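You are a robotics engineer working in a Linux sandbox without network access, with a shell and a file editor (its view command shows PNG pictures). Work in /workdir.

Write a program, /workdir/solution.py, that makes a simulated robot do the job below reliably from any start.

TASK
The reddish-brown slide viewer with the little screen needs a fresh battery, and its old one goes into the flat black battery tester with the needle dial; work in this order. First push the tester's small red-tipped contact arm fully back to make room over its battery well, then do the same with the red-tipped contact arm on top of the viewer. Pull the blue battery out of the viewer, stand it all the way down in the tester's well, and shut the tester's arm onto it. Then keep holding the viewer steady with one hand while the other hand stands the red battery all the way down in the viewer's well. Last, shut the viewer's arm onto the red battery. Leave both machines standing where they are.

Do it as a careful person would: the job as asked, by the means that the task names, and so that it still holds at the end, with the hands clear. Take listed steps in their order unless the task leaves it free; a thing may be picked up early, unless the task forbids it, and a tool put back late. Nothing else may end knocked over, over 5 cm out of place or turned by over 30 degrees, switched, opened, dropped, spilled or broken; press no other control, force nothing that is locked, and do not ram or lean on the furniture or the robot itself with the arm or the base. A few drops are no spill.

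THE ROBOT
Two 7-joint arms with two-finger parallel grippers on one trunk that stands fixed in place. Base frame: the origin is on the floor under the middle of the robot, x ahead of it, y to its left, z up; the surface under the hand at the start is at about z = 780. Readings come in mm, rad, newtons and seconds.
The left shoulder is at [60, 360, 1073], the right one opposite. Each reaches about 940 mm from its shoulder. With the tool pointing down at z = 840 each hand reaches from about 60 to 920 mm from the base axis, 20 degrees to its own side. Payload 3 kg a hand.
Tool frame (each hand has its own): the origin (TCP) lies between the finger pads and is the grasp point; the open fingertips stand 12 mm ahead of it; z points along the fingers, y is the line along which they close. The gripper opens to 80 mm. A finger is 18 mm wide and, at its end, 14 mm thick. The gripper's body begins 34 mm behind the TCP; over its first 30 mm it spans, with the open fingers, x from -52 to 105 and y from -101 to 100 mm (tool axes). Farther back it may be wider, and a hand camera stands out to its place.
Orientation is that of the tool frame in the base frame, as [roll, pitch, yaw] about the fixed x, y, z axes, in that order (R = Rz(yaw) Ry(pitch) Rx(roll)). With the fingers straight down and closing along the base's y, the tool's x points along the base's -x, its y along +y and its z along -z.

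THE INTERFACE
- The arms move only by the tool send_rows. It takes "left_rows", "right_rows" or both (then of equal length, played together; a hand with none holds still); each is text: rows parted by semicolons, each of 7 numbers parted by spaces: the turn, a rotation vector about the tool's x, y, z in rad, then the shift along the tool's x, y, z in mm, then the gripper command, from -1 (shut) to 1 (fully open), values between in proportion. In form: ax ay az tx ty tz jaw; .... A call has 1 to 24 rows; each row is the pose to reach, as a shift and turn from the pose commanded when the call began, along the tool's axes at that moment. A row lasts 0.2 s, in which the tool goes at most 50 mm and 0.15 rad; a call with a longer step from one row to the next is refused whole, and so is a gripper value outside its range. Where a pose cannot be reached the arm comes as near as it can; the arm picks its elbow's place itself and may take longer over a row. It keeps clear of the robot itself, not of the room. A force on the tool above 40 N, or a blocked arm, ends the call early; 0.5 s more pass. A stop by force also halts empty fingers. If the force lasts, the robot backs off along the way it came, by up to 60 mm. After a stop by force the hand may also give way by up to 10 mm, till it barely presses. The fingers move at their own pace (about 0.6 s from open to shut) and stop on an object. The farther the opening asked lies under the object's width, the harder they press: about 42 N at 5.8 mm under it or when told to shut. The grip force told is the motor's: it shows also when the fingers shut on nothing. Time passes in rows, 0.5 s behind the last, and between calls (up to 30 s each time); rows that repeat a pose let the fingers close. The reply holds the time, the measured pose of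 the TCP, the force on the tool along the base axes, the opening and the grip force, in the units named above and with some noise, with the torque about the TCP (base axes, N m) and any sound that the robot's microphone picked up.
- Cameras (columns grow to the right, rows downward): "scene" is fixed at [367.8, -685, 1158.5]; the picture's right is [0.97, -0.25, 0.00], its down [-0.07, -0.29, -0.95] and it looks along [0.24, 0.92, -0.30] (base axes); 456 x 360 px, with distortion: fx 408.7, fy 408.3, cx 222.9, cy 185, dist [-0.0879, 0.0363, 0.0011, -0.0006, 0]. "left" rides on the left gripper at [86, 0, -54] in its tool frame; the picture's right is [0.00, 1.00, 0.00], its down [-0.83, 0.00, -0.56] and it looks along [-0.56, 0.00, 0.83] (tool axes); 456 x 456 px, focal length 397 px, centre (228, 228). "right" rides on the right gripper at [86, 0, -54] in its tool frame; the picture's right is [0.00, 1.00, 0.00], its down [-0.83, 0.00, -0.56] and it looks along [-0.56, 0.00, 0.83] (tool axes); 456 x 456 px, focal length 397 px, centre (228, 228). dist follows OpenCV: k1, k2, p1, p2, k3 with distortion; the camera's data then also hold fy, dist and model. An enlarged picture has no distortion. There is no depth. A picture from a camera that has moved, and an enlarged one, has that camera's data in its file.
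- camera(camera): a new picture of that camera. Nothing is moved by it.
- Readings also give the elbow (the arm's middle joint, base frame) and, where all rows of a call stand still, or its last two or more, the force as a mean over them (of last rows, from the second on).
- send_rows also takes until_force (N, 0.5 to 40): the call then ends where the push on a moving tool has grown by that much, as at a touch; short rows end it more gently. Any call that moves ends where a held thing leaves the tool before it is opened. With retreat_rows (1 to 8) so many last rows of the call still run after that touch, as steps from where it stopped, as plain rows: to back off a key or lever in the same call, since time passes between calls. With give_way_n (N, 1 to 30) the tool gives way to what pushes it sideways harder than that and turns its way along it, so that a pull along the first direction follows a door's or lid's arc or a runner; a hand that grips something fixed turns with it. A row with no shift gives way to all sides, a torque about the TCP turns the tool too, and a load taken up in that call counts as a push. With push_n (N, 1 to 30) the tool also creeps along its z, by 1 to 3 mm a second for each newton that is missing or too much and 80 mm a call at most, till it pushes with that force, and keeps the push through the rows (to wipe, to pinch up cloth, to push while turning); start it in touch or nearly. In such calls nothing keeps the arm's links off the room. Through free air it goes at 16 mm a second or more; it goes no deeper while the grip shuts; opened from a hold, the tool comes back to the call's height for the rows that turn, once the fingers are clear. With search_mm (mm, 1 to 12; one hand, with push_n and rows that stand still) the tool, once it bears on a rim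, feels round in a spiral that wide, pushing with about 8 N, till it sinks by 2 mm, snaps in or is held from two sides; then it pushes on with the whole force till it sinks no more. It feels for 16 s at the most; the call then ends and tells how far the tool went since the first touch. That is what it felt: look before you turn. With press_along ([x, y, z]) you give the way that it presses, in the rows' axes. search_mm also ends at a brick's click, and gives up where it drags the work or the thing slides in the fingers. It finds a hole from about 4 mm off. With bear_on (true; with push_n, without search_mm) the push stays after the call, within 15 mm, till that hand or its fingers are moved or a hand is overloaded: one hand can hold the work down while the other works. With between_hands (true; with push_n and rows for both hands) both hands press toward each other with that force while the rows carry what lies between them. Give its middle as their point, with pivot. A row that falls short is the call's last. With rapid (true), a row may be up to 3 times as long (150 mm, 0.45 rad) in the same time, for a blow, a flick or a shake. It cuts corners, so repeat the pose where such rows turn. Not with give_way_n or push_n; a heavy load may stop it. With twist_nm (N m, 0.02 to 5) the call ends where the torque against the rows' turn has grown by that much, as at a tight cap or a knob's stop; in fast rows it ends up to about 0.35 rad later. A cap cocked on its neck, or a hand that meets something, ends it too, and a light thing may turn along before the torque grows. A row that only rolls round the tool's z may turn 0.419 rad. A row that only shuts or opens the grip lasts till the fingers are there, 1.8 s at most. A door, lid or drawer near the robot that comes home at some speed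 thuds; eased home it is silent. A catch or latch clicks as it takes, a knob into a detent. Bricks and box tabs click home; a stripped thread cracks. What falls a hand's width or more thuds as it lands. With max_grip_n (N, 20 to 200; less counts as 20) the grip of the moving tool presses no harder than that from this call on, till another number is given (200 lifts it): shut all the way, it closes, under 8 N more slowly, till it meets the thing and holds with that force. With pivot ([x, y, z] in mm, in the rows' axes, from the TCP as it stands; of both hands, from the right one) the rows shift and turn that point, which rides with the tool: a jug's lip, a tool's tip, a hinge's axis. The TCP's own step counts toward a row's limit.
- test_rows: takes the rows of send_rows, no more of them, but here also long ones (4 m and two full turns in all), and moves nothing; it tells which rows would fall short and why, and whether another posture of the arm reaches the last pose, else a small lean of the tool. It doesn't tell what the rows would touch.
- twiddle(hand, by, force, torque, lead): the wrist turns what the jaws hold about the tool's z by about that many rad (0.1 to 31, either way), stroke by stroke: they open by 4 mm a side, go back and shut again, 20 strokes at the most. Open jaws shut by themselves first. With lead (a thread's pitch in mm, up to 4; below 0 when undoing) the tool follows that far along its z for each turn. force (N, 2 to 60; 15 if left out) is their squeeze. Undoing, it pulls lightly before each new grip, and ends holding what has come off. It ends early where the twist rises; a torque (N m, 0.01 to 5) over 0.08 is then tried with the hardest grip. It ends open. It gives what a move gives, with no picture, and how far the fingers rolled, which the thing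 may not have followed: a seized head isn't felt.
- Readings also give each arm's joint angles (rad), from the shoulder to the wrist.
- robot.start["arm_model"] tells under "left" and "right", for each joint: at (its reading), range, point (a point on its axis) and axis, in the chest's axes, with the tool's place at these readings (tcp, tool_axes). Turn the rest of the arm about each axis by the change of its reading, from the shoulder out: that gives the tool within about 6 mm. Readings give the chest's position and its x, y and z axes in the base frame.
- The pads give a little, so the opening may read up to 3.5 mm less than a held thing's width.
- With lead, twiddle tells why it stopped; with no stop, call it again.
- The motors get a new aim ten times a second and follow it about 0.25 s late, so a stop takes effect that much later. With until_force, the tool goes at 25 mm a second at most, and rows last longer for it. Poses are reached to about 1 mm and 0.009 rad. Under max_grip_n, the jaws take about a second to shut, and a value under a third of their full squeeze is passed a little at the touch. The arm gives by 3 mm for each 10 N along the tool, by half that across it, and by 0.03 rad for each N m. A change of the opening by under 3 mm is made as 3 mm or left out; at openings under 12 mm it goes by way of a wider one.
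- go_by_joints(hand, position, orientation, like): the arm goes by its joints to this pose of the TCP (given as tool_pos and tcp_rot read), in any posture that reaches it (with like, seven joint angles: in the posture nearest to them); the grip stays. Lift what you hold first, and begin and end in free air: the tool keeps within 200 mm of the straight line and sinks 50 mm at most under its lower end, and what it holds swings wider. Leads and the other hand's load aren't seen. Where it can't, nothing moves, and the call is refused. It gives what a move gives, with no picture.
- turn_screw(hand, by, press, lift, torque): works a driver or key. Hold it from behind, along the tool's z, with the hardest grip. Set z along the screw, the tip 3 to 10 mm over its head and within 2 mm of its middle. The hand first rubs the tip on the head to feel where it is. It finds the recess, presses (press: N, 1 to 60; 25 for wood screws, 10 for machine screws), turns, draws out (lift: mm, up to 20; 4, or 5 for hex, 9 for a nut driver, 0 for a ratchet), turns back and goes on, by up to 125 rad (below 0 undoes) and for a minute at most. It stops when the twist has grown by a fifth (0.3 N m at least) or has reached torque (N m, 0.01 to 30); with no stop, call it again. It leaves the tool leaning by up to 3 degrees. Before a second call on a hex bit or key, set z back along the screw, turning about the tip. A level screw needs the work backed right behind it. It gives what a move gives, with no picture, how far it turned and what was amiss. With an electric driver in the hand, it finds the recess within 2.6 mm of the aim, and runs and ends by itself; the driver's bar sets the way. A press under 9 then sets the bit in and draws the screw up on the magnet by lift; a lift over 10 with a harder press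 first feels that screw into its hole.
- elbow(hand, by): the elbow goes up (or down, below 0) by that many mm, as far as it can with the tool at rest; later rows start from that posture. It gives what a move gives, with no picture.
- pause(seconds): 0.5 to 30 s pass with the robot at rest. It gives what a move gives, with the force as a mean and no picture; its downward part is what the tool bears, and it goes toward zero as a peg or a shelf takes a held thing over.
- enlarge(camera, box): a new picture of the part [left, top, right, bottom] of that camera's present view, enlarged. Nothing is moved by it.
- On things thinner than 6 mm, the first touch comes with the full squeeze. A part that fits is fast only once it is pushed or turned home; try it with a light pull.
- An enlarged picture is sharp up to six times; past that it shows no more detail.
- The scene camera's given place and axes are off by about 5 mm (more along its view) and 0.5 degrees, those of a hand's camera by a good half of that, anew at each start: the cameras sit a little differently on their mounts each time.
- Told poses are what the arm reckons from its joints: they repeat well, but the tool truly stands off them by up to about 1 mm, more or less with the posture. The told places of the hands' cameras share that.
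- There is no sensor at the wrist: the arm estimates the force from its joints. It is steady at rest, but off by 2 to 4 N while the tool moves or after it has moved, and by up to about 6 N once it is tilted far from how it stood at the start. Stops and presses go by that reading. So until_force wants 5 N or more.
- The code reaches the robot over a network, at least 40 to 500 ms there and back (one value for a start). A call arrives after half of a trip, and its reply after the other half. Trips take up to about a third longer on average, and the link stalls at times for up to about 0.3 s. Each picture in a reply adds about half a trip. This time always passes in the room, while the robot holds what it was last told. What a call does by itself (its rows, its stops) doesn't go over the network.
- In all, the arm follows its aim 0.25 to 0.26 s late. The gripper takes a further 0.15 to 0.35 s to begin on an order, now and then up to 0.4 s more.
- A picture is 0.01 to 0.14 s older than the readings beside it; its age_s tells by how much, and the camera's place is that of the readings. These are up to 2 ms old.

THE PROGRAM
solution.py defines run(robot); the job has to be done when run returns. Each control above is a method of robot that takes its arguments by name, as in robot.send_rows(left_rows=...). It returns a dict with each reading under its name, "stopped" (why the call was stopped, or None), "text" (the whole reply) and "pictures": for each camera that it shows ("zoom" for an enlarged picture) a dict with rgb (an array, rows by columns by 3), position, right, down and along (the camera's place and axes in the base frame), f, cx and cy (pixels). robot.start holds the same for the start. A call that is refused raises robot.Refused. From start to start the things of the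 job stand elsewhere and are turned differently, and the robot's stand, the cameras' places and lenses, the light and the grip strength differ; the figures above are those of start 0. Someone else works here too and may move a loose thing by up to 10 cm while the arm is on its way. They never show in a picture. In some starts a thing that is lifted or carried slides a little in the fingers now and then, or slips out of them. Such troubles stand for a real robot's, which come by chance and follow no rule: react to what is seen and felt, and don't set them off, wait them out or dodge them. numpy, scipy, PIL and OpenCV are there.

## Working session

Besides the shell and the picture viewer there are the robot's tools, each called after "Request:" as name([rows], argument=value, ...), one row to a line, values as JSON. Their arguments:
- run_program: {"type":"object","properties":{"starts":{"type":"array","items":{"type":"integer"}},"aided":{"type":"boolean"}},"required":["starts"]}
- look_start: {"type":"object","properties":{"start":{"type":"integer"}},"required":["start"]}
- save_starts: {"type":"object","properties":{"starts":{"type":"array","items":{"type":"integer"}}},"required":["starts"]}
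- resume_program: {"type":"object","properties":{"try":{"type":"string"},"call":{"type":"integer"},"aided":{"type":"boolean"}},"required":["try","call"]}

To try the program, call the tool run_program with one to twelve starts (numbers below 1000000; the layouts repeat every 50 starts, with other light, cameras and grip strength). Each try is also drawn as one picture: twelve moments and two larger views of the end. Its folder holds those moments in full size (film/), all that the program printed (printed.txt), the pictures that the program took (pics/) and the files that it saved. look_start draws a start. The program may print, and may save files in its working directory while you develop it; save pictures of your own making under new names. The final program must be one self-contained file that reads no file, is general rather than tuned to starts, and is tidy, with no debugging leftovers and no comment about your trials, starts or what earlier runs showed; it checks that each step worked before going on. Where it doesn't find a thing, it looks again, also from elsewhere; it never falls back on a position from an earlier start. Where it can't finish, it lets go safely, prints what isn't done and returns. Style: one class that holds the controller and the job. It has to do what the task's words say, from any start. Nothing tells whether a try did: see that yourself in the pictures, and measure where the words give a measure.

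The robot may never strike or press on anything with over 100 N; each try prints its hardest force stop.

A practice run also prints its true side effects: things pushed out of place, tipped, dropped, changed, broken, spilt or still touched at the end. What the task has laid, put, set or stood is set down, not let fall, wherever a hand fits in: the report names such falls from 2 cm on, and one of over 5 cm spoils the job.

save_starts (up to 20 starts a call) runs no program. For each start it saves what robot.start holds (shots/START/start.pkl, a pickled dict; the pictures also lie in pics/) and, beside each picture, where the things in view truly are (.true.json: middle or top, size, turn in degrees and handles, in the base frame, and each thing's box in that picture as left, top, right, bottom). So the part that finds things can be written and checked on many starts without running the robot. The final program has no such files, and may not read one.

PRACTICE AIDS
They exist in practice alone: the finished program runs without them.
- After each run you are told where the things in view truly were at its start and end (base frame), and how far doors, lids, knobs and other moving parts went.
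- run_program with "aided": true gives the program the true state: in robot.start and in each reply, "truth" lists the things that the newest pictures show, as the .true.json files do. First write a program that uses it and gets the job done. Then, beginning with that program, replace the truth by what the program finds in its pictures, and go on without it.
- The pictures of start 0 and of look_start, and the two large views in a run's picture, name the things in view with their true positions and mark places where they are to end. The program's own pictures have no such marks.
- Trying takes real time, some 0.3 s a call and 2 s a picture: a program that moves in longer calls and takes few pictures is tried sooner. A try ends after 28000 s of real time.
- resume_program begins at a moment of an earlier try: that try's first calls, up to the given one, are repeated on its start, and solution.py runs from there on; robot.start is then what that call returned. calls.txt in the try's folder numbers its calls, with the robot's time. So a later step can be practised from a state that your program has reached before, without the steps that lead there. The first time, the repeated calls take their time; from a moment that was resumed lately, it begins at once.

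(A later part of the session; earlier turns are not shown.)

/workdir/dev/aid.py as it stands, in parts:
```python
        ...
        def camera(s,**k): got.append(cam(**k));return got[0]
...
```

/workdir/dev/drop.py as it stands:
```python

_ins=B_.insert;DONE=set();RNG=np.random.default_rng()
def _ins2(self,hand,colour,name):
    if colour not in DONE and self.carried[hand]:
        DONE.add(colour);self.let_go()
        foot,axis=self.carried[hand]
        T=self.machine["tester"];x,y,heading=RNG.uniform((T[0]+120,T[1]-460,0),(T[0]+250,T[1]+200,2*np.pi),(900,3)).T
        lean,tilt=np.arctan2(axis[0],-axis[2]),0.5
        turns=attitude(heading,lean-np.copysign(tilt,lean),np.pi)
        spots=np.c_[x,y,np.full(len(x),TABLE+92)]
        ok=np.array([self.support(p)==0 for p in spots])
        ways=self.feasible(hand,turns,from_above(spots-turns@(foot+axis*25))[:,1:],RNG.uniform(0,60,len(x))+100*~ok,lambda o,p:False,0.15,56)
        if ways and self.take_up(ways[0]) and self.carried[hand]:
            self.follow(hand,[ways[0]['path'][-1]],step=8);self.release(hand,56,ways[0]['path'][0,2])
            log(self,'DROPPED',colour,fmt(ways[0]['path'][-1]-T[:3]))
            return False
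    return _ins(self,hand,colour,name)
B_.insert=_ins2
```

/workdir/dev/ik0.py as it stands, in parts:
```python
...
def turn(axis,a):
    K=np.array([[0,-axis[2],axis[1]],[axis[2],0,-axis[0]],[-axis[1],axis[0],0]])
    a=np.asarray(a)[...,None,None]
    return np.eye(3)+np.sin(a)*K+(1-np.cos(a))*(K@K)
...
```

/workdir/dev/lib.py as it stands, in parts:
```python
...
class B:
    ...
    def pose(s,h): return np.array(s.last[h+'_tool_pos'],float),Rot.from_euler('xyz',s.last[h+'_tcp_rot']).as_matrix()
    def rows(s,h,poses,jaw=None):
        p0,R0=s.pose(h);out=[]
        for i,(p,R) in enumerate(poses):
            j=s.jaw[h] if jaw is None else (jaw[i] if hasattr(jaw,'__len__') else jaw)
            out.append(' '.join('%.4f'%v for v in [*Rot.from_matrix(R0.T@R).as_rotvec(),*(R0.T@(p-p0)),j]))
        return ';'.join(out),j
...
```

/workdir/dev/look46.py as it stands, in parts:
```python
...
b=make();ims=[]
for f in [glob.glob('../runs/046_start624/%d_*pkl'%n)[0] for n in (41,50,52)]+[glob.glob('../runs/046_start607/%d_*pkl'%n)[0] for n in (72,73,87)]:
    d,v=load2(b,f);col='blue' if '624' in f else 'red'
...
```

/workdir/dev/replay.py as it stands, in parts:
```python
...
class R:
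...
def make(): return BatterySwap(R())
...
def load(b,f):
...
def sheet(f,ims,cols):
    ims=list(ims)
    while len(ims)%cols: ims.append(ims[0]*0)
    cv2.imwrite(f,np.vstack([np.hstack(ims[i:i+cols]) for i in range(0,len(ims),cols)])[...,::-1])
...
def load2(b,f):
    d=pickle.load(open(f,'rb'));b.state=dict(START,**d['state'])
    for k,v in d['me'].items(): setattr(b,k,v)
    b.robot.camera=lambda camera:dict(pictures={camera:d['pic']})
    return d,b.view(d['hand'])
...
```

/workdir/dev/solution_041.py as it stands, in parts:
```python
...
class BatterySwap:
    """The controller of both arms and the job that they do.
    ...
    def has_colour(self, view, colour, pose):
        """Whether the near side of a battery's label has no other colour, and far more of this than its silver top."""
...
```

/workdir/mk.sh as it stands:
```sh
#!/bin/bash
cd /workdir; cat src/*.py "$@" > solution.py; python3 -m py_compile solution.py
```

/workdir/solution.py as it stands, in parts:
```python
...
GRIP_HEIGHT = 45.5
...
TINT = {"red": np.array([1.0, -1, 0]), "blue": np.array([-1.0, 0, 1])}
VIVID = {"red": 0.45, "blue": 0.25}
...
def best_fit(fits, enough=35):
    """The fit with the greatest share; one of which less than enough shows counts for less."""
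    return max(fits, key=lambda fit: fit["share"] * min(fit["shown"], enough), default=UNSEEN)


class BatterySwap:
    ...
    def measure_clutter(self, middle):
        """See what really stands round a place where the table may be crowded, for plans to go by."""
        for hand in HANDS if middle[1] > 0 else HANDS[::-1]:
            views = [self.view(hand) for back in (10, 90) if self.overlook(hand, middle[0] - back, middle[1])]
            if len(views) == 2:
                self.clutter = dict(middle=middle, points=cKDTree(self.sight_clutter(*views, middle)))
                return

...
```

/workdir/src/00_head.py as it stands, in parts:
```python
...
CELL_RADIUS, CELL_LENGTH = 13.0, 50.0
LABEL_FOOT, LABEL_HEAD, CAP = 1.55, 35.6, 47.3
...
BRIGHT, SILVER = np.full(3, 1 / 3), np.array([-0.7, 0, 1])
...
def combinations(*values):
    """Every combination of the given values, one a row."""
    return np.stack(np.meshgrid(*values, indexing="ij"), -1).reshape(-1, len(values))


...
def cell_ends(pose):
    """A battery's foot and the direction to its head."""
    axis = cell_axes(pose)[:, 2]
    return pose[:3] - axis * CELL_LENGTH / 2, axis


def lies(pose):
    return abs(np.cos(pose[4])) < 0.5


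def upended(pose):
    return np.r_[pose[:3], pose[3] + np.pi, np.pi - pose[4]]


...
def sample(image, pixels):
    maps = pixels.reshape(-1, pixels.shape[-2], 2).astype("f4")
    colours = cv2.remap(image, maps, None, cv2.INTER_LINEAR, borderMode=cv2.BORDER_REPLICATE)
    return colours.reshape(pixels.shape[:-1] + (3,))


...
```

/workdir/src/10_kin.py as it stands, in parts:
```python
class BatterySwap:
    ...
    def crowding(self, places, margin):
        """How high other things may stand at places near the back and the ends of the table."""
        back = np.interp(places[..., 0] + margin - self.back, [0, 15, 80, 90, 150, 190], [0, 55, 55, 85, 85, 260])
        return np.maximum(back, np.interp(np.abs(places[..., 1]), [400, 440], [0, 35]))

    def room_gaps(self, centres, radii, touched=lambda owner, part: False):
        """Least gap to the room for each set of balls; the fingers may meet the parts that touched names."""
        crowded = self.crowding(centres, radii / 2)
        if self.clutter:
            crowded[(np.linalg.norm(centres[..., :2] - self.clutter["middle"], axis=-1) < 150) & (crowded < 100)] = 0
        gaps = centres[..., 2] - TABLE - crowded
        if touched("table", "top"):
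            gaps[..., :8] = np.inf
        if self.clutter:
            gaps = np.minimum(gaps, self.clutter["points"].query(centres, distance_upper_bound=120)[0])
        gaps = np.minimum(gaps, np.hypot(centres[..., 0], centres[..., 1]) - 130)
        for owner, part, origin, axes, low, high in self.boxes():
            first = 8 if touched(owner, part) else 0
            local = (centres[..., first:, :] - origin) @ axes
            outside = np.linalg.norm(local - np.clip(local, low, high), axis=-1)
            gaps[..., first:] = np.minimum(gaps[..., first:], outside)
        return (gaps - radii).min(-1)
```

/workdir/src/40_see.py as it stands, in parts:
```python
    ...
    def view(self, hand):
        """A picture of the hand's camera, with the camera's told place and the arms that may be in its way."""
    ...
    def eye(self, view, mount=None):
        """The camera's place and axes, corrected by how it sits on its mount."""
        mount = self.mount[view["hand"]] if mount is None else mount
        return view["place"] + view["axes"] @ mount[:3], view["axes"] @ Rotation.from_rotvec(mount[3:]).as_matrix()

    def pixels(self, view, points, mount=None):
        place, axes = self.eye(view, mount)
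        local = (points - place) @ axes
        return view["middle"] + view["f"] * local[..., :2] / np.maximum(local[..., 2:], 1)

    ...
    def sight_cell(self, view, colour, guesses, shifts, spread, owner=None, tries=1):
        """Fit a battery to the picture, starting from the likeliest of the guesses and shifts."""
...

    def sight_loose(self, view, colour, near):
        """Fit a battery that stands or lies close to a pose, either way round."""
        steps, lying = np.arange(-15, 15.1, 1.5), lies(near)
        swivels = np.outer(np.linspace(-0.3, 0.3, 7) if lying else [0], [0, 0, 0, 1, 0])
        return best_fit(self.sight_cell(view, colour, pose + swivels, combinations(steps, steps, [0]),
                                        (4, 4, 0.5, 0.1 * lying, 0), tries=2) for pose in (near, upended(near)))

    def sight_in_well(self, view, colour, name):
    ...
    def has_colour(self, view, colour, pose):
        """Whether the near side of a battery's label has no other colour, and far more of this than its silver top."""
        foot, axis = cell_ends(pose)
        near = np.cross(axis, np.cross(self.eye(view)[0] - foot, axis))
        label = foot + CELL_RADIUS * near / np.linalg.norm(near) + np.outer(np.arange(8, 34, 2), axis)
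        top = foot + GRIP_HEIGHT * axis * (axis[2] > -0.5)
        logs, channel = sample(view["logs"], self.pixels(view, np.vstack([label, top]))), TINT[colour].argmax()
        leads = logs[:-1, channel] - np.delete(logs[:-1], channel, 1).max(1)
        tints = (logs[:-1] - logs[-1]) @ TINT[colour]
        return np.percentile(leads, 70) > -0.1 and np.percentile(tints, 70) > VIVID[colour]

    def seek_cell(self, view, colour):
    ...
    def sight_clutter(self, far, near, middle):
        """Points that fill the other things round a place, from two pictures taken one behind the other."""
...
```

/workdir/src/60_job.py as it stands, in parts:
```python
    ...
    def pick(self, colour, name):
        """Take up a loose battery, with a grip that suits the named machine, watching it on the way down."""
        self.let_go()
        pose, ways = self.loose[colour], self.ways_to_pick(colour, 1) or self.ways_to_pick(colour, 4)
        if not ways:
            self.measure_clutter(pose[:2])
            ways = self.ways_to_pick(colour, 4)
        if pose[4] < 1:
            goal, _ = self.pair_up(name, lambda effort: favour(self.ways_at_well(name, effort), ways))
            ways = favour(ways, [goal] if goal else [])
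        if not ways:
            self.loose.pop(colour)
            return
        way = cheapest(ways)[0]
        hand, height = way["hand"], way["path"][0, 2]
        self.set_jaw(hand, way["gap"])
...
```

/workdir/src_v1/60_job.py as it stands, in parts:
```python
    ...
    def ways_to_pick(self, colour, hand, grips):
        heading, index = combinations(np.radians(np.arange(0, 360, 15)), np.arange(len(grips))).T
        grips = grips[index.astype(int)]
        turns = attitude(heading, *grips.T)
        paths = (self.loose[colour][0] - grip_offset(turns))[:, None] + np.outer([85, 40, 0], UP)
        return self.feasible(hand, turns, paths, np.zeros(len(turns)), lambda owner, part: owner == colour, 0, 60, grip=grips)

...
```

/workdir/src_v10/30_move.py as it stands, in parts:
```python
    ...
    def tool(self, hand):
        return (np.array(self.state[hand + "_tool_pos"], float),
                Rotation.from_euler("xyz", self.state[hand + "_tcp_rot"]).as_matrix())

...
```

View /tmp/a.png

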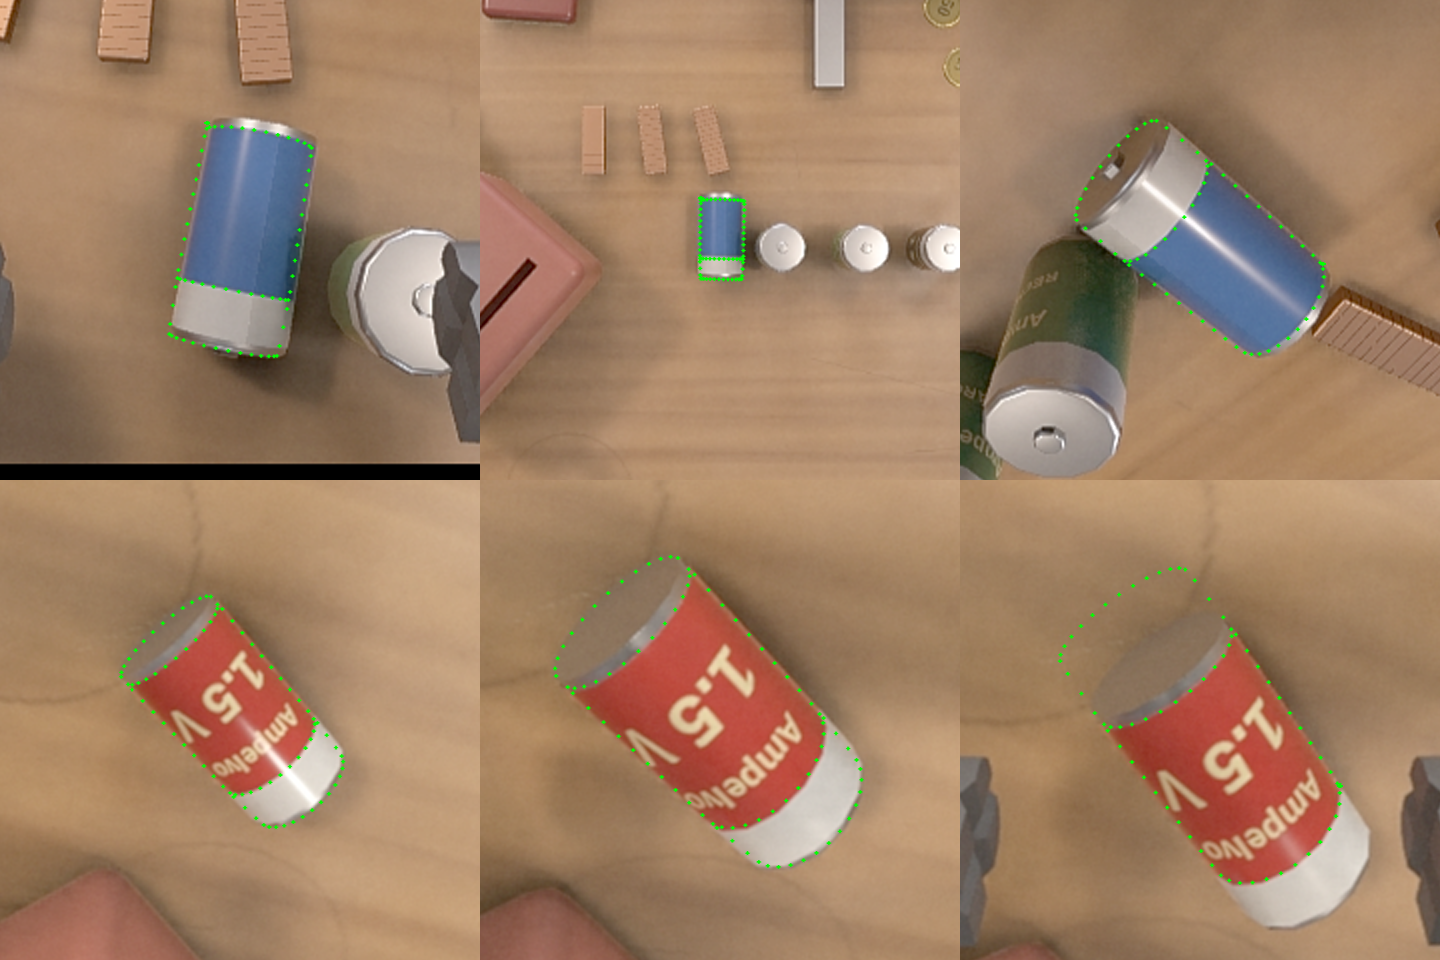

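```bash
cd /workdir/dev; export OMP_NUM_THREADS=1; ls ../runs/*/*_pick.pkl | wc -l; cat > ends.py <<'E'
from replay import *
import os
b=make();out=[]
for f in sorted(glob.glob('../runs/0[234]*/*_pick.pkl')):
    try: d,v=load2(b,f)
    except Exception as e: continue
    if not d['truth'] or 'back' not in d['me'] and 0: continue
    B=[t for t in d['truth'] if t['name']=='battery']
    for col,p in list(b.loose.items()):
        if not B or len(p)!=5: continue
        t=min(B,key=lambda t:np.linalg.norm(t['centre']-p[:3]))
        if np.linalg.norm(t['centre']-p[:3])>25: continue
        if col=='red' and 'blue' in b.loose: continue
        steps, lying = np.arange(-15, 15.1, 1.5), lies(p)
        sw = np.outer(np.linspace(-0.3, 0.3, 7) if lying else [0], [0, 0, 0, 1, 0])
        fits=[b.sight_cell(v,col,q+sw,combinations(steps,steps,[0]),(4,4,.5,.1*lying,0),tries=2) for q in (p,upended(p))]
        out.append(dict(f=f,col=col,lying=lying,truth=t,fits=[{k:x for k,x in fit.items() if k in('pose','shown','share')} for fit in fits]))
pickle.dump(out,open('ends.pkl','wb'));print(len(out),sum(o['lying'] for o in out));print(out[-1]['truth'])
E
time python3 ends.py
```

```text
657
556 225
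{'name': 'battery', 'centre': [555.0, -10.0, 805.0], 'size': [26.0, 26.0, 50.0], 'yaw': -61.0, 'tilt': 0, 'foot_top_z': [780.0, 830.0]}
real	1m36.185s
user	1m29.459s
sys	0m5.043s
```

```bash
cd /workdir/dev; export OMP_NUM_THREADS=1; cat > ends2.py <<'E'
from replay import *
b=make();out=pickle.load(open('ends.pkl','rb'));rows=[]
def feats(v,col,pose):
    foot,axis=cell_ends(pose);eye=b.eye(v)[0]
    near=np.cross(axis,np.cross(eye-foot,axis));near/=np.linalg.norm(near);side=np.cross(axis,near)
    def band(hs):
        P=np.array([foot+CELL_RADIUS*(np.cos(a)*near+np.sin(a)*side)+h*axis for a in(-.6,-.3,0,.3,.6) for h in hs])
        return sample(v['logs'],b.pixels(v,P))
    head=band([38,41,44,46]);past=band([-3,-6,-9,-11])
    return [np.median(head@SILVER)-np.median(past@SILVER),np.median(head@BRIGHT)-np.median(past@BRIGHT),np.percentile(head@SILVER,25)-np.percentile(past@SILVER,25)]
for o in out:
    if any(f['shown']<20 for f in o['fits']): continue
    t=o['truth'];e=[np.linalg.norm((f['pose'][:3]-t['centre'])[:2]) for f in o['fits']]
    if o['lying']:
        k=int(np.argmin(e))
        if e[k]>5 or e[1-k]<6: continue
    else:
        k=int(np.argmin([abs(np.degrees(np.arccos(np.cos(f['pose'][4])))-t['tilt']) for f in o['fits']]))
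        if e[k]>6: continue
    d,v=load2(b,o['f']);R,W=o['fits'][k],o['fits'][1-k]
    rows.append((o['f'][8:],o['col'],o['lying'],t['tilt'],R['share'],W['share'],R['shown'],W['shown'],*feats(v,o['col'],R['pose']),*feats(v,o['col'],W['pose'])))
pickle.dump(rows,open('ends2.pkl','wb'))
for ly in (True,False):
    A=[r for r in rows if r[2]==ly];A.sort(key=lambda r:r[4]-r[5]);print('lying',ly,len(A))
    X=np.array([r[4:] for r in A])
    print('share margin pct',np.percentile(X[:,0]-X[:,1],[0,2,5,10,25,50]).round(2))
    for j in range(3): print('feat',j,'right',np.percentile(X[:,4+j],[0,2,10,50]).round(2),'wrong',np.percentile(X[:,7+j],[50,90,98,100]).round(2),'diff',np.percentile(X[:,4+j]-X[:,7+j],[0,2,10,50]).round(2))
    for r in A[:40 if ly else 8]:
        if '046_start607' not in r[0] or A.index(r)%5==0: print(r[0],r[1],r[3],np.round(r[4:],2))
E
time python3 ends2.py
```

```text
lying True 184
share margin pct [-0.06 -0.04 -0.03 -0.01  0.04  0.13]
feat 0 right [-0.27 -0.16  0.3   0.64] wrong [-0.57 -0.21  0.22  0.34] diff [-0.61 -0.39  0.54  1.21]
feat 1 right [-0.51 -0.4   0.11  0.56] wrong [-0.45  0.03  0.51  0.8 ] diff [-1.3  -0.93  0.09  0.98]
feat 2 right [-0.37 -0.2   0.33  0.63] wrong [-0.29 -0.04  0.51  0.7 ] diff [-1.06 -0.67  0.37  0.92]
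046_start607/70_right_pick.pkl red 90 [ 0.62  0.68 82.   67.84  0.74  0.79  0.68 -0.47 -0.53 -0.3 ]
039_start371/68_left_pick.pkl blue 90 [ 0.6   0.65 81.52 67.21  0.62  0.68  0.69 -0.56 -0.73 -0.57]
039_start371/65_left_pick.pkl blue 90 [ 0.52  0.57 81.93 67.68  0.6   0.67  0.66 -0.56 -0.71 -0.54]
046_start607/85_right_pick.pkl red 90 [ 0.65  0.69 82.   67.81  0.74  0.78  0.67 -0.45 -0.53 -0.26]
039_start371/67_left_pick.pkl blue 90 [ 0.58  0.62 81.9  67.58  0.63  0.68  0.7  -0.51 -0.71 -0.58]
046_start607/81_right_pick.pkl red 90 [ 0.68  0.71 81.02 66.7   0.79  0.95  0.72 -0.6  -0.78 -0.35]
040_start517/52_left_pick.pkl red 90 [ 0.58  0.6  81.45 67.12  0.7   0.83  0.73 -0.6  -0.68 -0.18]
046_start607/56_right_pick.pkl red 90 [ 0.69  0.7  81.39 67.07  0.71  1.01  0.76 -0.6  -0.85 -0.34]
046_start615/43_right_pick.pkl red 90 [ 6.0e-01  6.1e-01  8.2e+01  6.8e+01  6.4e-01  8.9e-01  6.8e-01 -6.0e-01
 -7.9e-01 -7.0e-02]
046_start607/74_right_pick.pkl red 90 [ 0.7   0.7  81.35 67.03  0.73  0.99  0.75 -0.59 -0.84 -0.34]
039_start371/69_left_pick.pkl blue 90 [ 0.56  0.57 82.   68.    0.61  0.66  0.7  -0.5  -0.6  -0.43]
046_start602/49_right_pick.pkl red 90 [ 0.64  0.65 82.   68.    0.69  0.67  0.74 -0.57 -0.52 -0.11]
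046_start607/71_right_pick.pkl red 90 [ 0.71  0.71 81.26 66.95  0.75  0.98  0.75 -0.59 -0.82 -0.32]
046_start615/49_right_pick.pkl red 90 [ 6.3e-01  6.2e-01  8.2e+01  6.8e+01  6.2e-01  8.8e-01  6.1e-01 -5.9e-01
 -8.0e-01 -6.0e-02]
046_start607/57_right_pick.pkl red 90 [ 0.65  0.64 82.   68.    0.71  0.98  0.73 -0.53 -0.7  -0.15]
046_start607/69_right_pick.pkl red 90 [ 0.73  0.72 80.56 66.21  0.8   0.91  0.74 -0.59 -0.81 -0.34]
lying False 331
share margin pct [-0.04  0.18  0.23  0.27  0.44  0.54]
feat 0 right [-1.52  0.33  0.48  0.63] wrong [-0.63 -0.41  0.05  0.45] diff [-1.97  0.5   0.89  1.27]
feat 1 right [-1.14  0.16  0.34  0.57] wrong [-0.53 -0.11  0.08  0.65] diff [-1.55  0.19  0.62  1.07]
feat 2 right [-1.51  0.28  0.44  0.6 ] wrong [-0.57 -0.35 -0.2   0.12] diff [-1.63  0.58  0.84  1.17]
046_start607/29_right_pick.pkl blue 0 [ 0.63  0.67 52.93 66.63  0.58  0.61  0.52 -0.46 -0.56 -0.35]
040_start517/34_right_pick.pkl blue 0 [ 0.71  0.57 64.4  79.1   0.69  0.66  0.66 -0.17 -0.28 -0.34]
031_start92/30_right_pick.pkl red 0 [ 0.39  0.24 54.76 68.33  0.98  0.7   0.89 -0.97 -0.73 -0.95]
031_start98/26_right_pick.pkl red 0 [ 0.59  0.42 63.64 77.84  0.65  1.08  0.57 -0.57 -1.03 -0.42]
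046_start602/33_right_pick.pkl blue 0 [ 0.57  0.39 64.73 79.42  0.54  0.54  0.53 -0.52 -0.87 -0.47]
real	0m1.798s
user	0m1.614s
sys	0m0.154s
```

```bash
cd /workdir/dev; export OMP_NUM_THREADS=1; python3 - <<'E'
import pickle,numpy as np
np.set_printoptions(suppress=True,linewidth=200)
rows=pickle.load(open('ends2.pkl','rb'))
X=np.array([r[4:] for r in rows])
for w in (0,.05,.1,.15,.2):
    m=X[:,0]-X[:,1]+w*(np.tanh(X[:,4]/.5)-np.tanh(X[:,7]/.5))
    print(w,np.sort(m)[:10].round(2))
for i in np.argsort(X[:,4]-X[:,7])[:16]: print(rows[i][:4],X[i].round(2))
E
```

```text
0 [-0.06 -0.05 -0.05 -0.04 -0.04 -0.04 -0.04 -0.04 -0.04 -0.03]
0.05 [0.02 0.03 0.03 0.03 0.04 0.04 0.04 0.04 0.04 0.04]
0.1 [-0.03 -0.02  0.02  0.03  0.06  0.07  0.09  0.1   0.11  0.11]
0.15 [-0.08 -0.07 -0.02 -0.01 -0.01  0.02  0.07  0.07  0.07  0.09]
0.2 [-0.13 -0.13 -0.11 -0.04 -0.04 -0.03  0.02  0.04  0.05  0.08]
('030_start40/06_left_pick.pkl', 'red', np.False_, 180) [ 0.66  0.42 54.   52.   -1.52 -1.14 -1.51  0.45  0.41  0.12]
('030_start40/05_right_pick.pkl', 'red', np.False_, 180) [ 0.75  0.55 43.48 40.13 -0.58 -0.09 -0.66  0.04 -0.25 -0.39]
('039_start361/47_left_pick.pkl', 'red', np.True_, 90) [ 0.57  0.48 67.46 81.77 -0.27 -0.42 -0.37  0.34  0.64  0.7 ]
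('039_start361/54_left_pick.pkl', 'red', np.True_, 90) [ 0.58  0.51 67.47 81.79 -0.27 -0.38 -0.3   0.32  0.5   0.65]
('039_start350/50_right_pick.pkl', 'red', np.True_, 90) [ 0.62  0.46 68.   82.   -0.27 -0.39 -0.36  0.25  0.41  0.39]
('039_start361/48_left_pick.pkl', 'red', np.True_, 90) [ 0.64  0.53 68.   82.   -0.15 -0.51 -0.15  0.24  0.8   0.5 ]
('039_start382/49_right_pick.pkl', 'red', np.True_, 90) [ 0.64  0.46 68.   82.   -0.19 -0.51 -0.23  0.2   0.51  0.27]
('046_start607/30_right_pick.pkl', 'blue', np.False_, 0) [ 0.62  0.47 48.   46.   -0.42  0.59 -0.44 -0.11 -1.59 -0.09]
('039_start361/55_left_pick.pkl', 'red', np.True_, 90) [ 0.6   0.51 68.   82.   -0.11 -0.41 -0.14  0.2   0.66  0.56]
('040_start517/60_left_pick.pkl', 'red', np.True_, 90) [ 0.63  0.45 68.   82.   -0.12 -0.29 -0.18  0.11  0.3   0.21]
('036_start363/84_right_pick.pkl', 'red', np.True_, 90) [ 0.63  0.46 68.   82.   -0.02 -0.27 -0.09  0.01  0.28  0.11]
('046_start640/46_left_pick.pkl', 'red', np.True_, 90) [ 0.44  0.35 68.   82.    0.   -0.36 -0.17  0.03  0.41  0.19]
('039_start350/49_right_pick.pkl', 'red', np.True_, 90) [ 0.73  0.54 68.   82.    0.01 -0.16 -0.02  0.    0.2   0.07]
('039_start382/48_right_pick.pkl', 'red', np.True_, 90) [ 0.72  0.58 68.   82.    0.07 -0.17  0.07 -0.06  0.16  0.  ]
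('046_start607/25_right_pick.pkl', 'blue', np.True_, 90) [ 0.68  0.52 68.   82.    0.12  0.34  0.87 -0.07 -0.19 -0.76]
('046_start607/26_right_pick.pkl', 'blue', np.True_, 90) [ 0.5   0.37 68.   82.    0.12  0.11  0.54 -0.08 -0.01 -0.48]
```

```bash
cd /workdir/dev; export OMP_NUM_THREADS=1; cat > ends3.py <<'E'
from replay import *
np.set_printoptions(suppress=True,linewidth=200)
b=make();out=pickle.load(open('ends.pkl','rb'));rows=[]
def feats(v,col,pose):
    foot,axis=cell_ends(pose);eye=b.eye(v)[0]
    near=np.cross(axis,np.cross(eye-foot,axis));near/=np.linalg.norm(near);side=np.cross(axis,near)
    def at(P): return sample(v['logs'],b.pixels(v,np.array(P)))
    hs=(38,41,44,46)
    head=at([foot+CELL_RADIUS*(np.cos(a)*near+np.sin(a)*side)+h*axis for a in(-.6,-.3,0,.3,.6) for h in hs])
    mid=at([foot+CELL_RADIUS*near+h*axis for h in np.arange(37,47,1.)])
    beside=np.median(at([foot+k*side+h*axis for k in(-24,-19,19,24) for h in hs]),0)
    allm=np.median(v['logs'].reshape(-1,3),0)
    face=at([foot+CAP*axis+r*(np.cos(a)*near+np.sin(a)*side) for r in(4,8) for a in np.arange(6)])
    n=lambda x:np.linalg.norm(x,axis=-1)
    return [np.median(n(head-beside)),np.median(n(head-allm)),np.median(n(mid-allm)),np.median(head@SILVER),np.median(mid@SILVER),np.percentile(head@SILVER,80),np.median(face@SILVER),np.median(np.r_[head,face]@SILVER),np.mean(np.r_[head,face]@SILVER)]
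for o in out:
    if any(f['shown']<20 for f in o['fits']): continue
    t=o['truth'];e=[np.linalg.norm((f['pose'][:3]-t['centre'])[:2]) for f in o['fits']]
    if o['lying']:
        k=int(np.argmin(e))
        if e[k]>5 or e[1-k]<6: continue
    else:
        k=int(np.argmin([abs(np.degrees(np.arccos(np.cos(f['pose'][4])))-t['tilt']) for f in o['fits']]))
        if e[k]>6: continue
    d,v=load2(b,o['f']);R,W=o['fits'][k],o['fits'][1-k]
    rows.append((o['f'][8:],o['lying'],R['share']-W['share'],np.array(feats(v,o['col'],R['pose']))-feats(v,o['col'],W['pose'])))
S=np.array([r[2] for r in rows]);F=np.array([r[3] for r in rows]);L=np.array([r[1] for r in rows])
for j in range(F.shape[1]):
    print(j,'lying',np.percentile(F[L,j],[0,2,10,50]).round(2),'standing',np.percentile(F[~L,j],[0,2,10,50]).round(2))
    for w in(.1,.2,.3): print('    ',w,np.sort(S+w*F[:,j])[:7].round(2))
E
time python3 ends3.py
```

```text
0 lying [-0.83 -0.47  0.38  0.8 ] standing [-1.33 -1.14 -0.76 -0.28]
     0.1 [-0.1  -0.1  -0.08 -0.06 -0.03 -0.02  0.02]
     0.2 [-0.15 -0.14 -0.12 -0.12 -0.11 -0.09 -0.03]
     0.3 [-0.24 -0.2  -0.19 -0.18 -0.16 -0.14 -0.12]
1 lying [-0.92 -0.66 -0.07  0.48] standing [-1.67 -1.06 -0.69 -0.24]
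     0.1 [-0.06 -0.06 -0.05 -0.03 -0.03 -0.02 -0.02]
     0.2 [-0.16 -0.09 -0.07 -0.07 -0.06 -0.05 -0.05]
     0.3 [-0.32 -0.23 -0.2  -0.12 -0.12 -0.11 -0.1 ]
2 lying [-0.87 -0.63  0.01  0.57] standing [-1.72 -1.29 -0.83 -0.26]
     0.1 [-0.06 -0.06 -0.04 -0.03 -0.01 -0.01 -0.  ]
     0.2 [-0.15 -0.12 -0.08 -0.07 -0.06 -0.06 -0.04]
     0.3 [-0.32 -0.25 -0.25 -0.13 -0.12 -0.11 -0.11]
3 lying [-0.27 -0.17  0.27  0.63] standing [-0.48 -0.    0.37  0.63]
     0.1 [-0.    0.01  0.01  0.01  0.01  0.02  0.02]
     0.2 [0.02 0.04 0.05 0.06 0.06 0.06 0.06]
     0.3 [-0.    0.01  0.02  0.05  0.06  0.08  0.09]
4 lying [-0.26 -0.06  0.38  0.65] standing [-0.46 -0.22  0.44  0.68]
     0.1 [0.   0.01 0.01 0.01 0.02 0.02 0.03]
     0.2 [0.03 0.04 0.05 0.05 0.06 0.06 0.07]
     0.3 [0.01 0.01 0.01 0.04 0.06 0.09 0.11]
5 lying [-0.2  -0.02  0.27  0.53] standing [-1.17 -0.23  0.28  0.6 ]
     0.1 [-0.03 -0.02 -0.01 -0.    0.01  0.01  0.01]
     0.2 [0.   0.   0.01 0.01 0.04 0.05 0.05]
     0.3 [-0.11  0.01  0.02  0.03  0.03  0.03  0.04]
6 lying [-1.35 -1.2  -0.79  0.56] standing [-1.47 -0.4  -0.    1.21]
     0.1 [-0.04 -0.04 -0.03 -0.02 -0.01 -0.01  0.01]
     0.2 [-0.15 -0.15 -0.13 -0.12 -0.11 -0.11 -0.1 ]
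     0.3 [-0.28 -0.26 -0.25 -0.23 -0.22 -0.22 -0.21]
7 lying [-0.39 -0.3   0.12  0.62] standing [-1.25 -0.2   0.37  0.68]
     0.1 [-0.    0.01  0.01  0.02  0.03  0.03  0.03]
     0.2 [-0.01  0.01  0.01  0.03  0.04  0.04  0.04]
     0.3 [-0.14 -0.03 -0.03  0.01  0.01  0.01  0.04]
8 lying [-0.54 -0.2   0.03  0.54] standing [-0.92 -0.1   0.32  0.8 ]
     0.1 [-0.01  0.    0.    0.01  0.01  0.01  0.02]
     0.2 [-0.02 -0.02  0.01  0.04  0.05  0.06  0.06]
     0.3 [-0.07 -0.07 -0.04  0.02  0.04  0.06  0.06]
real	0m7.157s
user	0m6.917s
sys	0m0.145s
```

```bash
cd /workdir/dev; export OMP_NUM_THREADS=1; cat > cl46.py <<'E'
from replay import *
np.set_printoptions(suppress=True,linewidth=200,precision=1)
b=make();ims=[]
for a,c in((27,28),(50,51)):
    d,v1=load2(b,glob.glob('../runs/046_start624/%d_*pkl'%a)[0]);d,v2=load2(b,glob.glob('../runs/046_start624/%d_*pkl'%c)[0])
    p=b.loose['blue'];P=b.sight_clutter(v1,v2,p[:2]);print(b.back,p,len(P))
    near=P[np.linalg.norm(P[:,:2]-p[:2],axis=1)<120]
    im=np.full((720,720,3),255,'u1')
    def px(q): return (int(360-(q[1]-p[1])*3),int(360-(q[0]-p[0])*3))
    for q in near[np.argsort(near[:,2])]:
        h=q[2]-780;cv2.circle(im,px(q),3,(int(min(255,h*5)),0,int(max(0,255-h*5))),-1)
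    for t in d['truth']:
        if t['name']=='battery': cv2.circle(im,px(t['centre']),39,(0,160,0),1);print(t['centre'],t['tilt'])
    d,v=load2(b,glob.glob('../runs/046_start624/%d_*pkl'%(c+1))[0]);tcp,turn=b.tool('right');w=b.state['right_gripper_width']
    for k in(-1,1): cv2.circle(im,px(tcp+turn@[0,k*(w/2+7),3]),33,(0,0,0),1)
    print(w,tcp,turn[:,2]*10)
    ims.append(im)
print([ (t['name'],t.get('centre')) for t in d['truth']])
sheet('/tmp/a.png',ims,2)
E
python3 cl46.py
```

```text
775.9532982069829 [ 822.2 -303.5  793.    -0.     1.6] 6098
[807.0, -306.0, 793.0] 90
[425.0, 1.0, 805.0] 0
[800.0, -430.0, 805.0] 0
71.6 [ 821.9 -303.6  882.2] [ 0.6  0.9 -9.9]
775.9532982069829 [ 807.6 -305.4  792.2    3.1    1.6] 5728
[807.0, -306.0, 793.0] 90
[425.0, 1.0, 805.0] 0
[800.0, -430.0, 805.0] 0
71.6 [ 807.6 -305.1  881.3] [  0.6  -0.6 -10. ]
[('tester contact arm', [612.0, 140.0, 873.0]), ('viewer contact arm', [708.0, -171.0, 903.0]), ('battery', [807.0, -306.0, 793.0]), ('tester well', None), ('slide viewer', [768.0, -165.0, 827.0]), ('battery', [425.0, 1.0, 805.0]), ('viewer battery well', None), ('rechargeable battery', [800.0, -340.0, 805.0]), ('rechargeable battery', [800.0, -385.0, 805.0]), ('staple strip', [865.0, -300.0, 783.0]), ('staple strip', [865.0, -265.0, 783.0]), ('staple strip', [865.0, -230.0, 783.0]), ('battery', [800.0, -430.0, 805.0]), ('coin', [909.0, -452.0, 781.0]), ('rubber stamp', [875.0, -120.0, 819.0]), ('number wheel', [1005.0, -370.0, 832.0])]
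```

View /tmp/a.png

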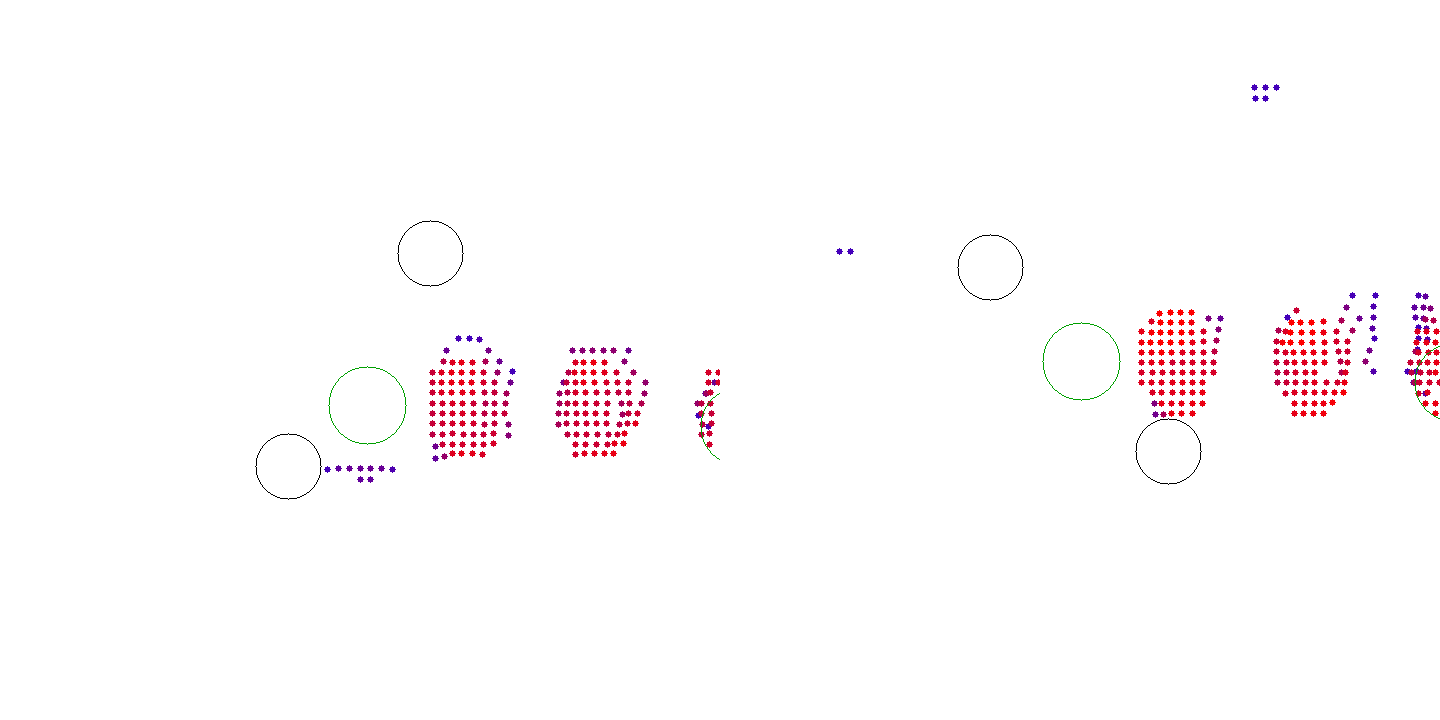

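```bash
cd /workdir; cp -r src src_v11; python3 - <<'E'
import re
def sub(f,a,b):
    s=open(f).read();assert s.count(a)==1,(f,a,s.count(a));open(f,'w').write(s.replace(a,b))
sub('src/40_see.py','''        """Fit a battery that stands or lies close to a pose, either way round."""
''','''        """Fit a battery that stands or lies close to a pose, either way round; its silver head helps to tell which."""
        def merit(fit):
            silver = np.median(self.near_side(view, fit["pose"], range(37, 47)) @ SILVER)
            return fit["share"] * min(fit["shown"] / 35, 1) + 0.22 * silver

''')
sub('src/40_see.py','''        return best_fit(self.sight_cell(view, colour, pose + swivels, combinations(steps, steps, [0]),
                                        (4, 4, 0.5, 0.1 * lying, 0), tries=2) for pose in (near, upended(near)))
''','''        return max((self.sight_cell(view, colour, pose + swivels, combinations(steps, steps, [0]),
                                    (4, 4, 0.5, 0.1 * lying, 0), tries=2) for pose in (near, upended(near))), key=merit)
''')
sub('src/40_see.py','''    def sight_loose(self''','''    def near_side(self, view, pose, heights):
        """The logs of the picture's colours at some heights on the side of a battery that faces the camera."""
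        foot, axis = cell_ends(pose)
        near = np.cross(axis, np.cross(self.eye(view)[0] - foot, axis))
        points = foot + CELL_RADIUS * near / np.linalg.norm(near) + np.outer(heights, axis)
        return sample(view["logs"], self.pixels(view, points))

    def sight_loose(self''')
sub('src/40_see.py','''        near = np.cross(axis, np.cross(self.eye(view)[0] - foot, axis))
        label = foot + CELL_RADIUS * near / np.linalg.norm(near) + np.outer(np.arange(8, 34, 2), axis)
        top = foot + GRIP_HEIGHT * axis * (axis[2] > -0.5)
        logs, channel = sample(view["logs"], self.pixels(view, np.vstack([label, top]))), TINT[colour].argmax()
        leads = logs[:-1, channel] - np.delete(logs[:-1], channel, 1).max(1)
        tints = (logs[:-1] - logs[-1]) @ TINT[colour]
        return np.percentile(leads, 70) > -0.1 and np.percentile(tints, 70) > VIVID[colour]
''','''        label, channel = self.near_side(view, pose, range(8, 34, 2)), TINT[colour].argmax()
        top = sample(view["logs"], self.pixels(view, foot[None] + GRIP_HEIGHT * axis * (axis[2] > -0.5)))
        leads = label[:, channel] - np.delete(label, channel, 1).max(1)
        return np.percentile(leads, 70) > -0.1 and np.percentile((label - top) @ TINT[colour], 70) > VIVID[colour]
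''')
sub('src/10_kin.py','query(centres, distance_upper_bound=120)[0])','query(centres, distance_upper_bound=120)[0] - 3)')
sub('src/60_job.py','''        if not ways:
            self.measure_clutter(pose[:2])
            ways = self.ways_to_pick(colour, 4)
''','''        if not ways or self.crowding(pose[:3], 45):
            self.measure_clutter(pose[:2])
            ways = self.ways_to_pick(colour, 4) or ways
''')
E
./mk.sh; awk 'length>120' solution.py; ls dev; cat dev/res*.py 2>/dev/null | head -40
```

```text
01_right_load2.pkl
02_right_load2.pkl
03_right_load2.pkl
aid.py
cl46.py
creep.py
dbg1.py
drop.py
ends.pkl
ends.py
ends2.pkl
ends2.py
ends3.py
evalplan.py
ex1.py
ex2.py
ex3.py
ex4.py
ex5.py
ex6.py
fake.py
holdtrace.py
ik0.py
kin.py
layouts.py
lib.py
log.txt
look46.py
meas.py
mkresume.py
mock.py
mock_carry.py
mock_dbg.py
mounts.pkl
plan0.py
rel.py
relief0.py
replay.py
res615.py
sheet.py
sheet2.py
showpk.py
solution_028.py
solution_032.py
solution_037.py
solution_039clean.py
solution_041.py
summ.py
t_371.py
t_517.py
t_517b.py
t_all.py
t_arm.py
t_cal.py
t_cal2.py
t_cells.py
t_dim.py
t_dim2.py
t_ends.py
t_ends2.py
t_ends3.py
t_ends4.py
t_ends5.py
t_ends6.py
t_ends7.py
t_ends8.py
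t_ends9.py
t_fig.py
t_fig2.py
t_flip.py
t_hue.py
t_hue2.py
t_inwell.py
t_last.py
t_last2.py
t_load.py
t_load2.py
t_low.py
t_mach.py
t_mach_show.py
t_margin.py
t_marks.py
t_marks2.py
t_recal.py
t_red.py
t_rel.py
t_relief.py
t_relief2.py
t_seek.py
t_seek2.py
t_show.py
t_start.py
t_start2.py
t_stop.py
t_well.py
topple.py

import base64
def run(robot):
    M=pickle.loads(base64.b64decode("gASVrQYAAAAAAAB9lCiMBGxlZnSUfZQojAJhdJRdlChHP88CDEm6XjVHv887ZFocrAhHP8AVoHs1KoRHQALFHrhR64VHP6HfuTibUgBHP/Cc4HX2/SJHP9YvBacI7eVljAVyYW5nZZRdlChdlChHwAbmEoOQQtlHQAbmEoOQQtllXZQoR7/7pWV/tpmFRz/7pWV/tpmFZV2UKEfABuYSg5BC2UdABuYSg5BC2WVdlChHP7rO7g88s+VHQAhLgn+hoM9lXZQoR8AG5hKDkELZR0AG5hKDkELZZV2UKEe/4m5Dqnm7rkdACP49HMEA52VdlChHwA0ukk8ifQNHQACdkrf+CK9lZYwFcG9pbnSUXZQoXZQoR0BOAAAAAAAAR0B2gAAAAAAARwAAAAAAAAAAZV2UKEdATgAAAAAAAEdAdoAAAAAAAEcAAAAAAAAAAGVdlChHwCwzMzMzMzNHQHekzMzMzM1HQHMpmZmZmZplXZQoR0BOQAAAAAAAR0B10zMzMzMzR0B0ZmZmZmZmZV2UKEdAeaAAAAAAAEdAa4AAAAAAAEdAaUmZmZmZmmVdlChHQHmgAAAAAABHQGuAAAAAAABHQGlJmZmZmZplXZQoR0B+zMzMzMzNR0BnxmZmZmZmR0BX0zMzMzMzZWWMBGF4aXOUXZQoXZQoRwAAAAAAAAAARwAAAAAAAAAAR7/wAAAAAAAAZV2UKEc/zrULDye7MEc/7xDLKV6eG0cAAAAAAAAAAGVdlChHP84HX2/SH/NHv62yLQ5WBBlHv+8NhE0BOpNlXZQoRz/WyLQ5WBBiRz/t41P3ztkXRz+fBvaURnOCZV2UKEe/6e0ojOcDsEc/0rULDye7MEc/4EJa7mMfimVdlChHP9W6XjU/fO5HP+4ZZSvTw2FHPyo24uscQy1lXZQoRz86NuLrHEMtR786NuLrHEMtRz/wAAAAAAAAZWWMBnNsaWRlc5RdlCiJiYmJiYmJZYwDdGNwlF2UKEdAfsszMzMzM0dAZ8ZmZmZmZkfAEszMzMzMzWWMCXRvb2xfYXhlc5RdlChdlChHv/AAAAAAAABHvyo24uscQy1HP0BiTdLxqfxlXZQoR78qNuLrHEMtRz/wAAAAAAAARz86NuLrHEMtZV2UKEe/Ojbi6xxDLUc/Ojbi6xxDLUe/8AAAAAAAAGVldYwFcmlnaHSUfZQoaANdlChHP8XNs3yZrpJHv89deIEbHZNHP7/EXLvCuU5HQAKeJYT0xudHP6Ij4YaYNRZHP/Ds6aLGaQVHP9GDzyz5XU9laAVdlChdlChHwAbmEoOQQtlHQAbmEoOQQtllXZQoR7/7pWV/tpmFRz/7pWV/tpmFZV2UKEfABuYSg5BC2UdABuYSg5BC2WVdlChHP7rO7g88s+VHQAhLgn+hoM9lXZQoR8AG5hKDkELZR0AG5hKDkELZZV2UKEe/4m5Dqnm7rkdACP49HMEA52VdlChHwA0ukk8ifQNHQACdkrf+CK9lZWgOXZQoXZQoR0BOAAAAAAAAR8B2gAAAAAAARwAAAAAAAAAAZV2UKEdATgAAAAAAAEfAdoAAAAAAAEcAAAAAAAAAAGVdlChHwC8zMzMzMzNHwHdQAAAAAABHQHMpmZmZmZplXZQoR0BOgAAAAAAAR8B12AAAAAAAR0B0ZmZmZmZmZV2UKEdAelTMzMzMzUfAbqzMzMzMzUdAajmZmZmZmmVdlChHQHpUzMzMzM1HwG6szMzMzM1HQGo5mZmZmZplXZQoR0B/oAAAAAAAR8BrsAAAAAAAR0BZszMzMzMzZWVoF12UKF2UKEcAAAAAAAAAAEcAAAAAAAAAAEc/8AAAAAAAAGVdlChHv8WyLQ5WBBlHP++JN0vGp/BHAAAAAAAAAABlXZQoR7/OmtQsPJ7tR7+lCw8nuy/sRz/vCw8nuy/sZV2UKEe/0lYEGJN0vEc/7qSowVTJhke/nrhR64UeuGVdlChHP+rYRNATqSpHP84k3S8an75Hv99noPkJa7pl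XZQoR7/RRgqmTC+DRz/u0BOpKjBVRz9KNuLrHEMtZV2UKEe/Kjbi6xxDLUc/Sjbi6xxDLUe/8AAAAAAAAGVlaCBdlCiJiYmJiYmJZWgiXZQoR0B/oAAAAAAAR8BrrMzMzMzNR0AGZmZmZmZmZWgkXZQoXZQoR7/wAAAAAAAARz86NuLrHEMtRz8qNuLrHEMtZV2UKEc/Ojbi6xxDLUc/8AAAAAAAAEc/Sjbi6xxDLWVdlChHvyo24uscQy1HP0o24uscQy1Hv/AAAAAAAABlZXV1Lg=="))
    class W:
        start=dict(robot.start,arm_model=M)
        def __getattr__(s,k): return getattr(robot,k)
    b=BatterySwap(W())
    for h in HANDS: b.jaw[h]=-1
    b.angle=dict(viewer=ARM_OPEN,tester=ARM_SHUT);b.loaded=dict(viewer=None,tester='blue')
    b.survey();b.bring('red','viewer');b.swing('viewer',False);b.stand_clear('red')
```

```bash
cd /workdir/dev; export OMP_NUM_THREADS=1; cat > ends4.py <<'E'
from replay import *
import solution_041 as O
b=make();out=pickle.load(open('ends.pkl','rb'));bad=n=diff=0
for o in out:
    t=o['truth']
    if not o['lying'] and n%4 and t['tilt']==0 and '046' not in o['f']: n+=1;continue
    n+=1;d,v=load2(b,o['f']);p=b.loose[o['col']];fit=b.sight_loose(v,o['col'],p)
    diff+=b.has_colour(v,o['col'],fit['pose'])!=O.BatterySwap.has_colour(b,v,o['col'],fit['pose'])
    e=np.linalg.norm((fit['pose'][:3]-t['centre'])[:2]);tl=abs(np.degrees(np.arccos(np.cos(fit['pose'][4])))-t['tilt'])
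    if e>5.5 or tl>30: bad+=1;print(o['f'],o['col'],round(e,1),round(tl),round(fit['shown']),round(fit['share'],2),[(round(f['shown']),round(f['share'],2)) for f in o['fits']])
print(bad,n,diff)
E
python3 ends4.py; cd ..; ./mk.sh dev/aid.py dev/drop.py
```

```text
0 556 0
```

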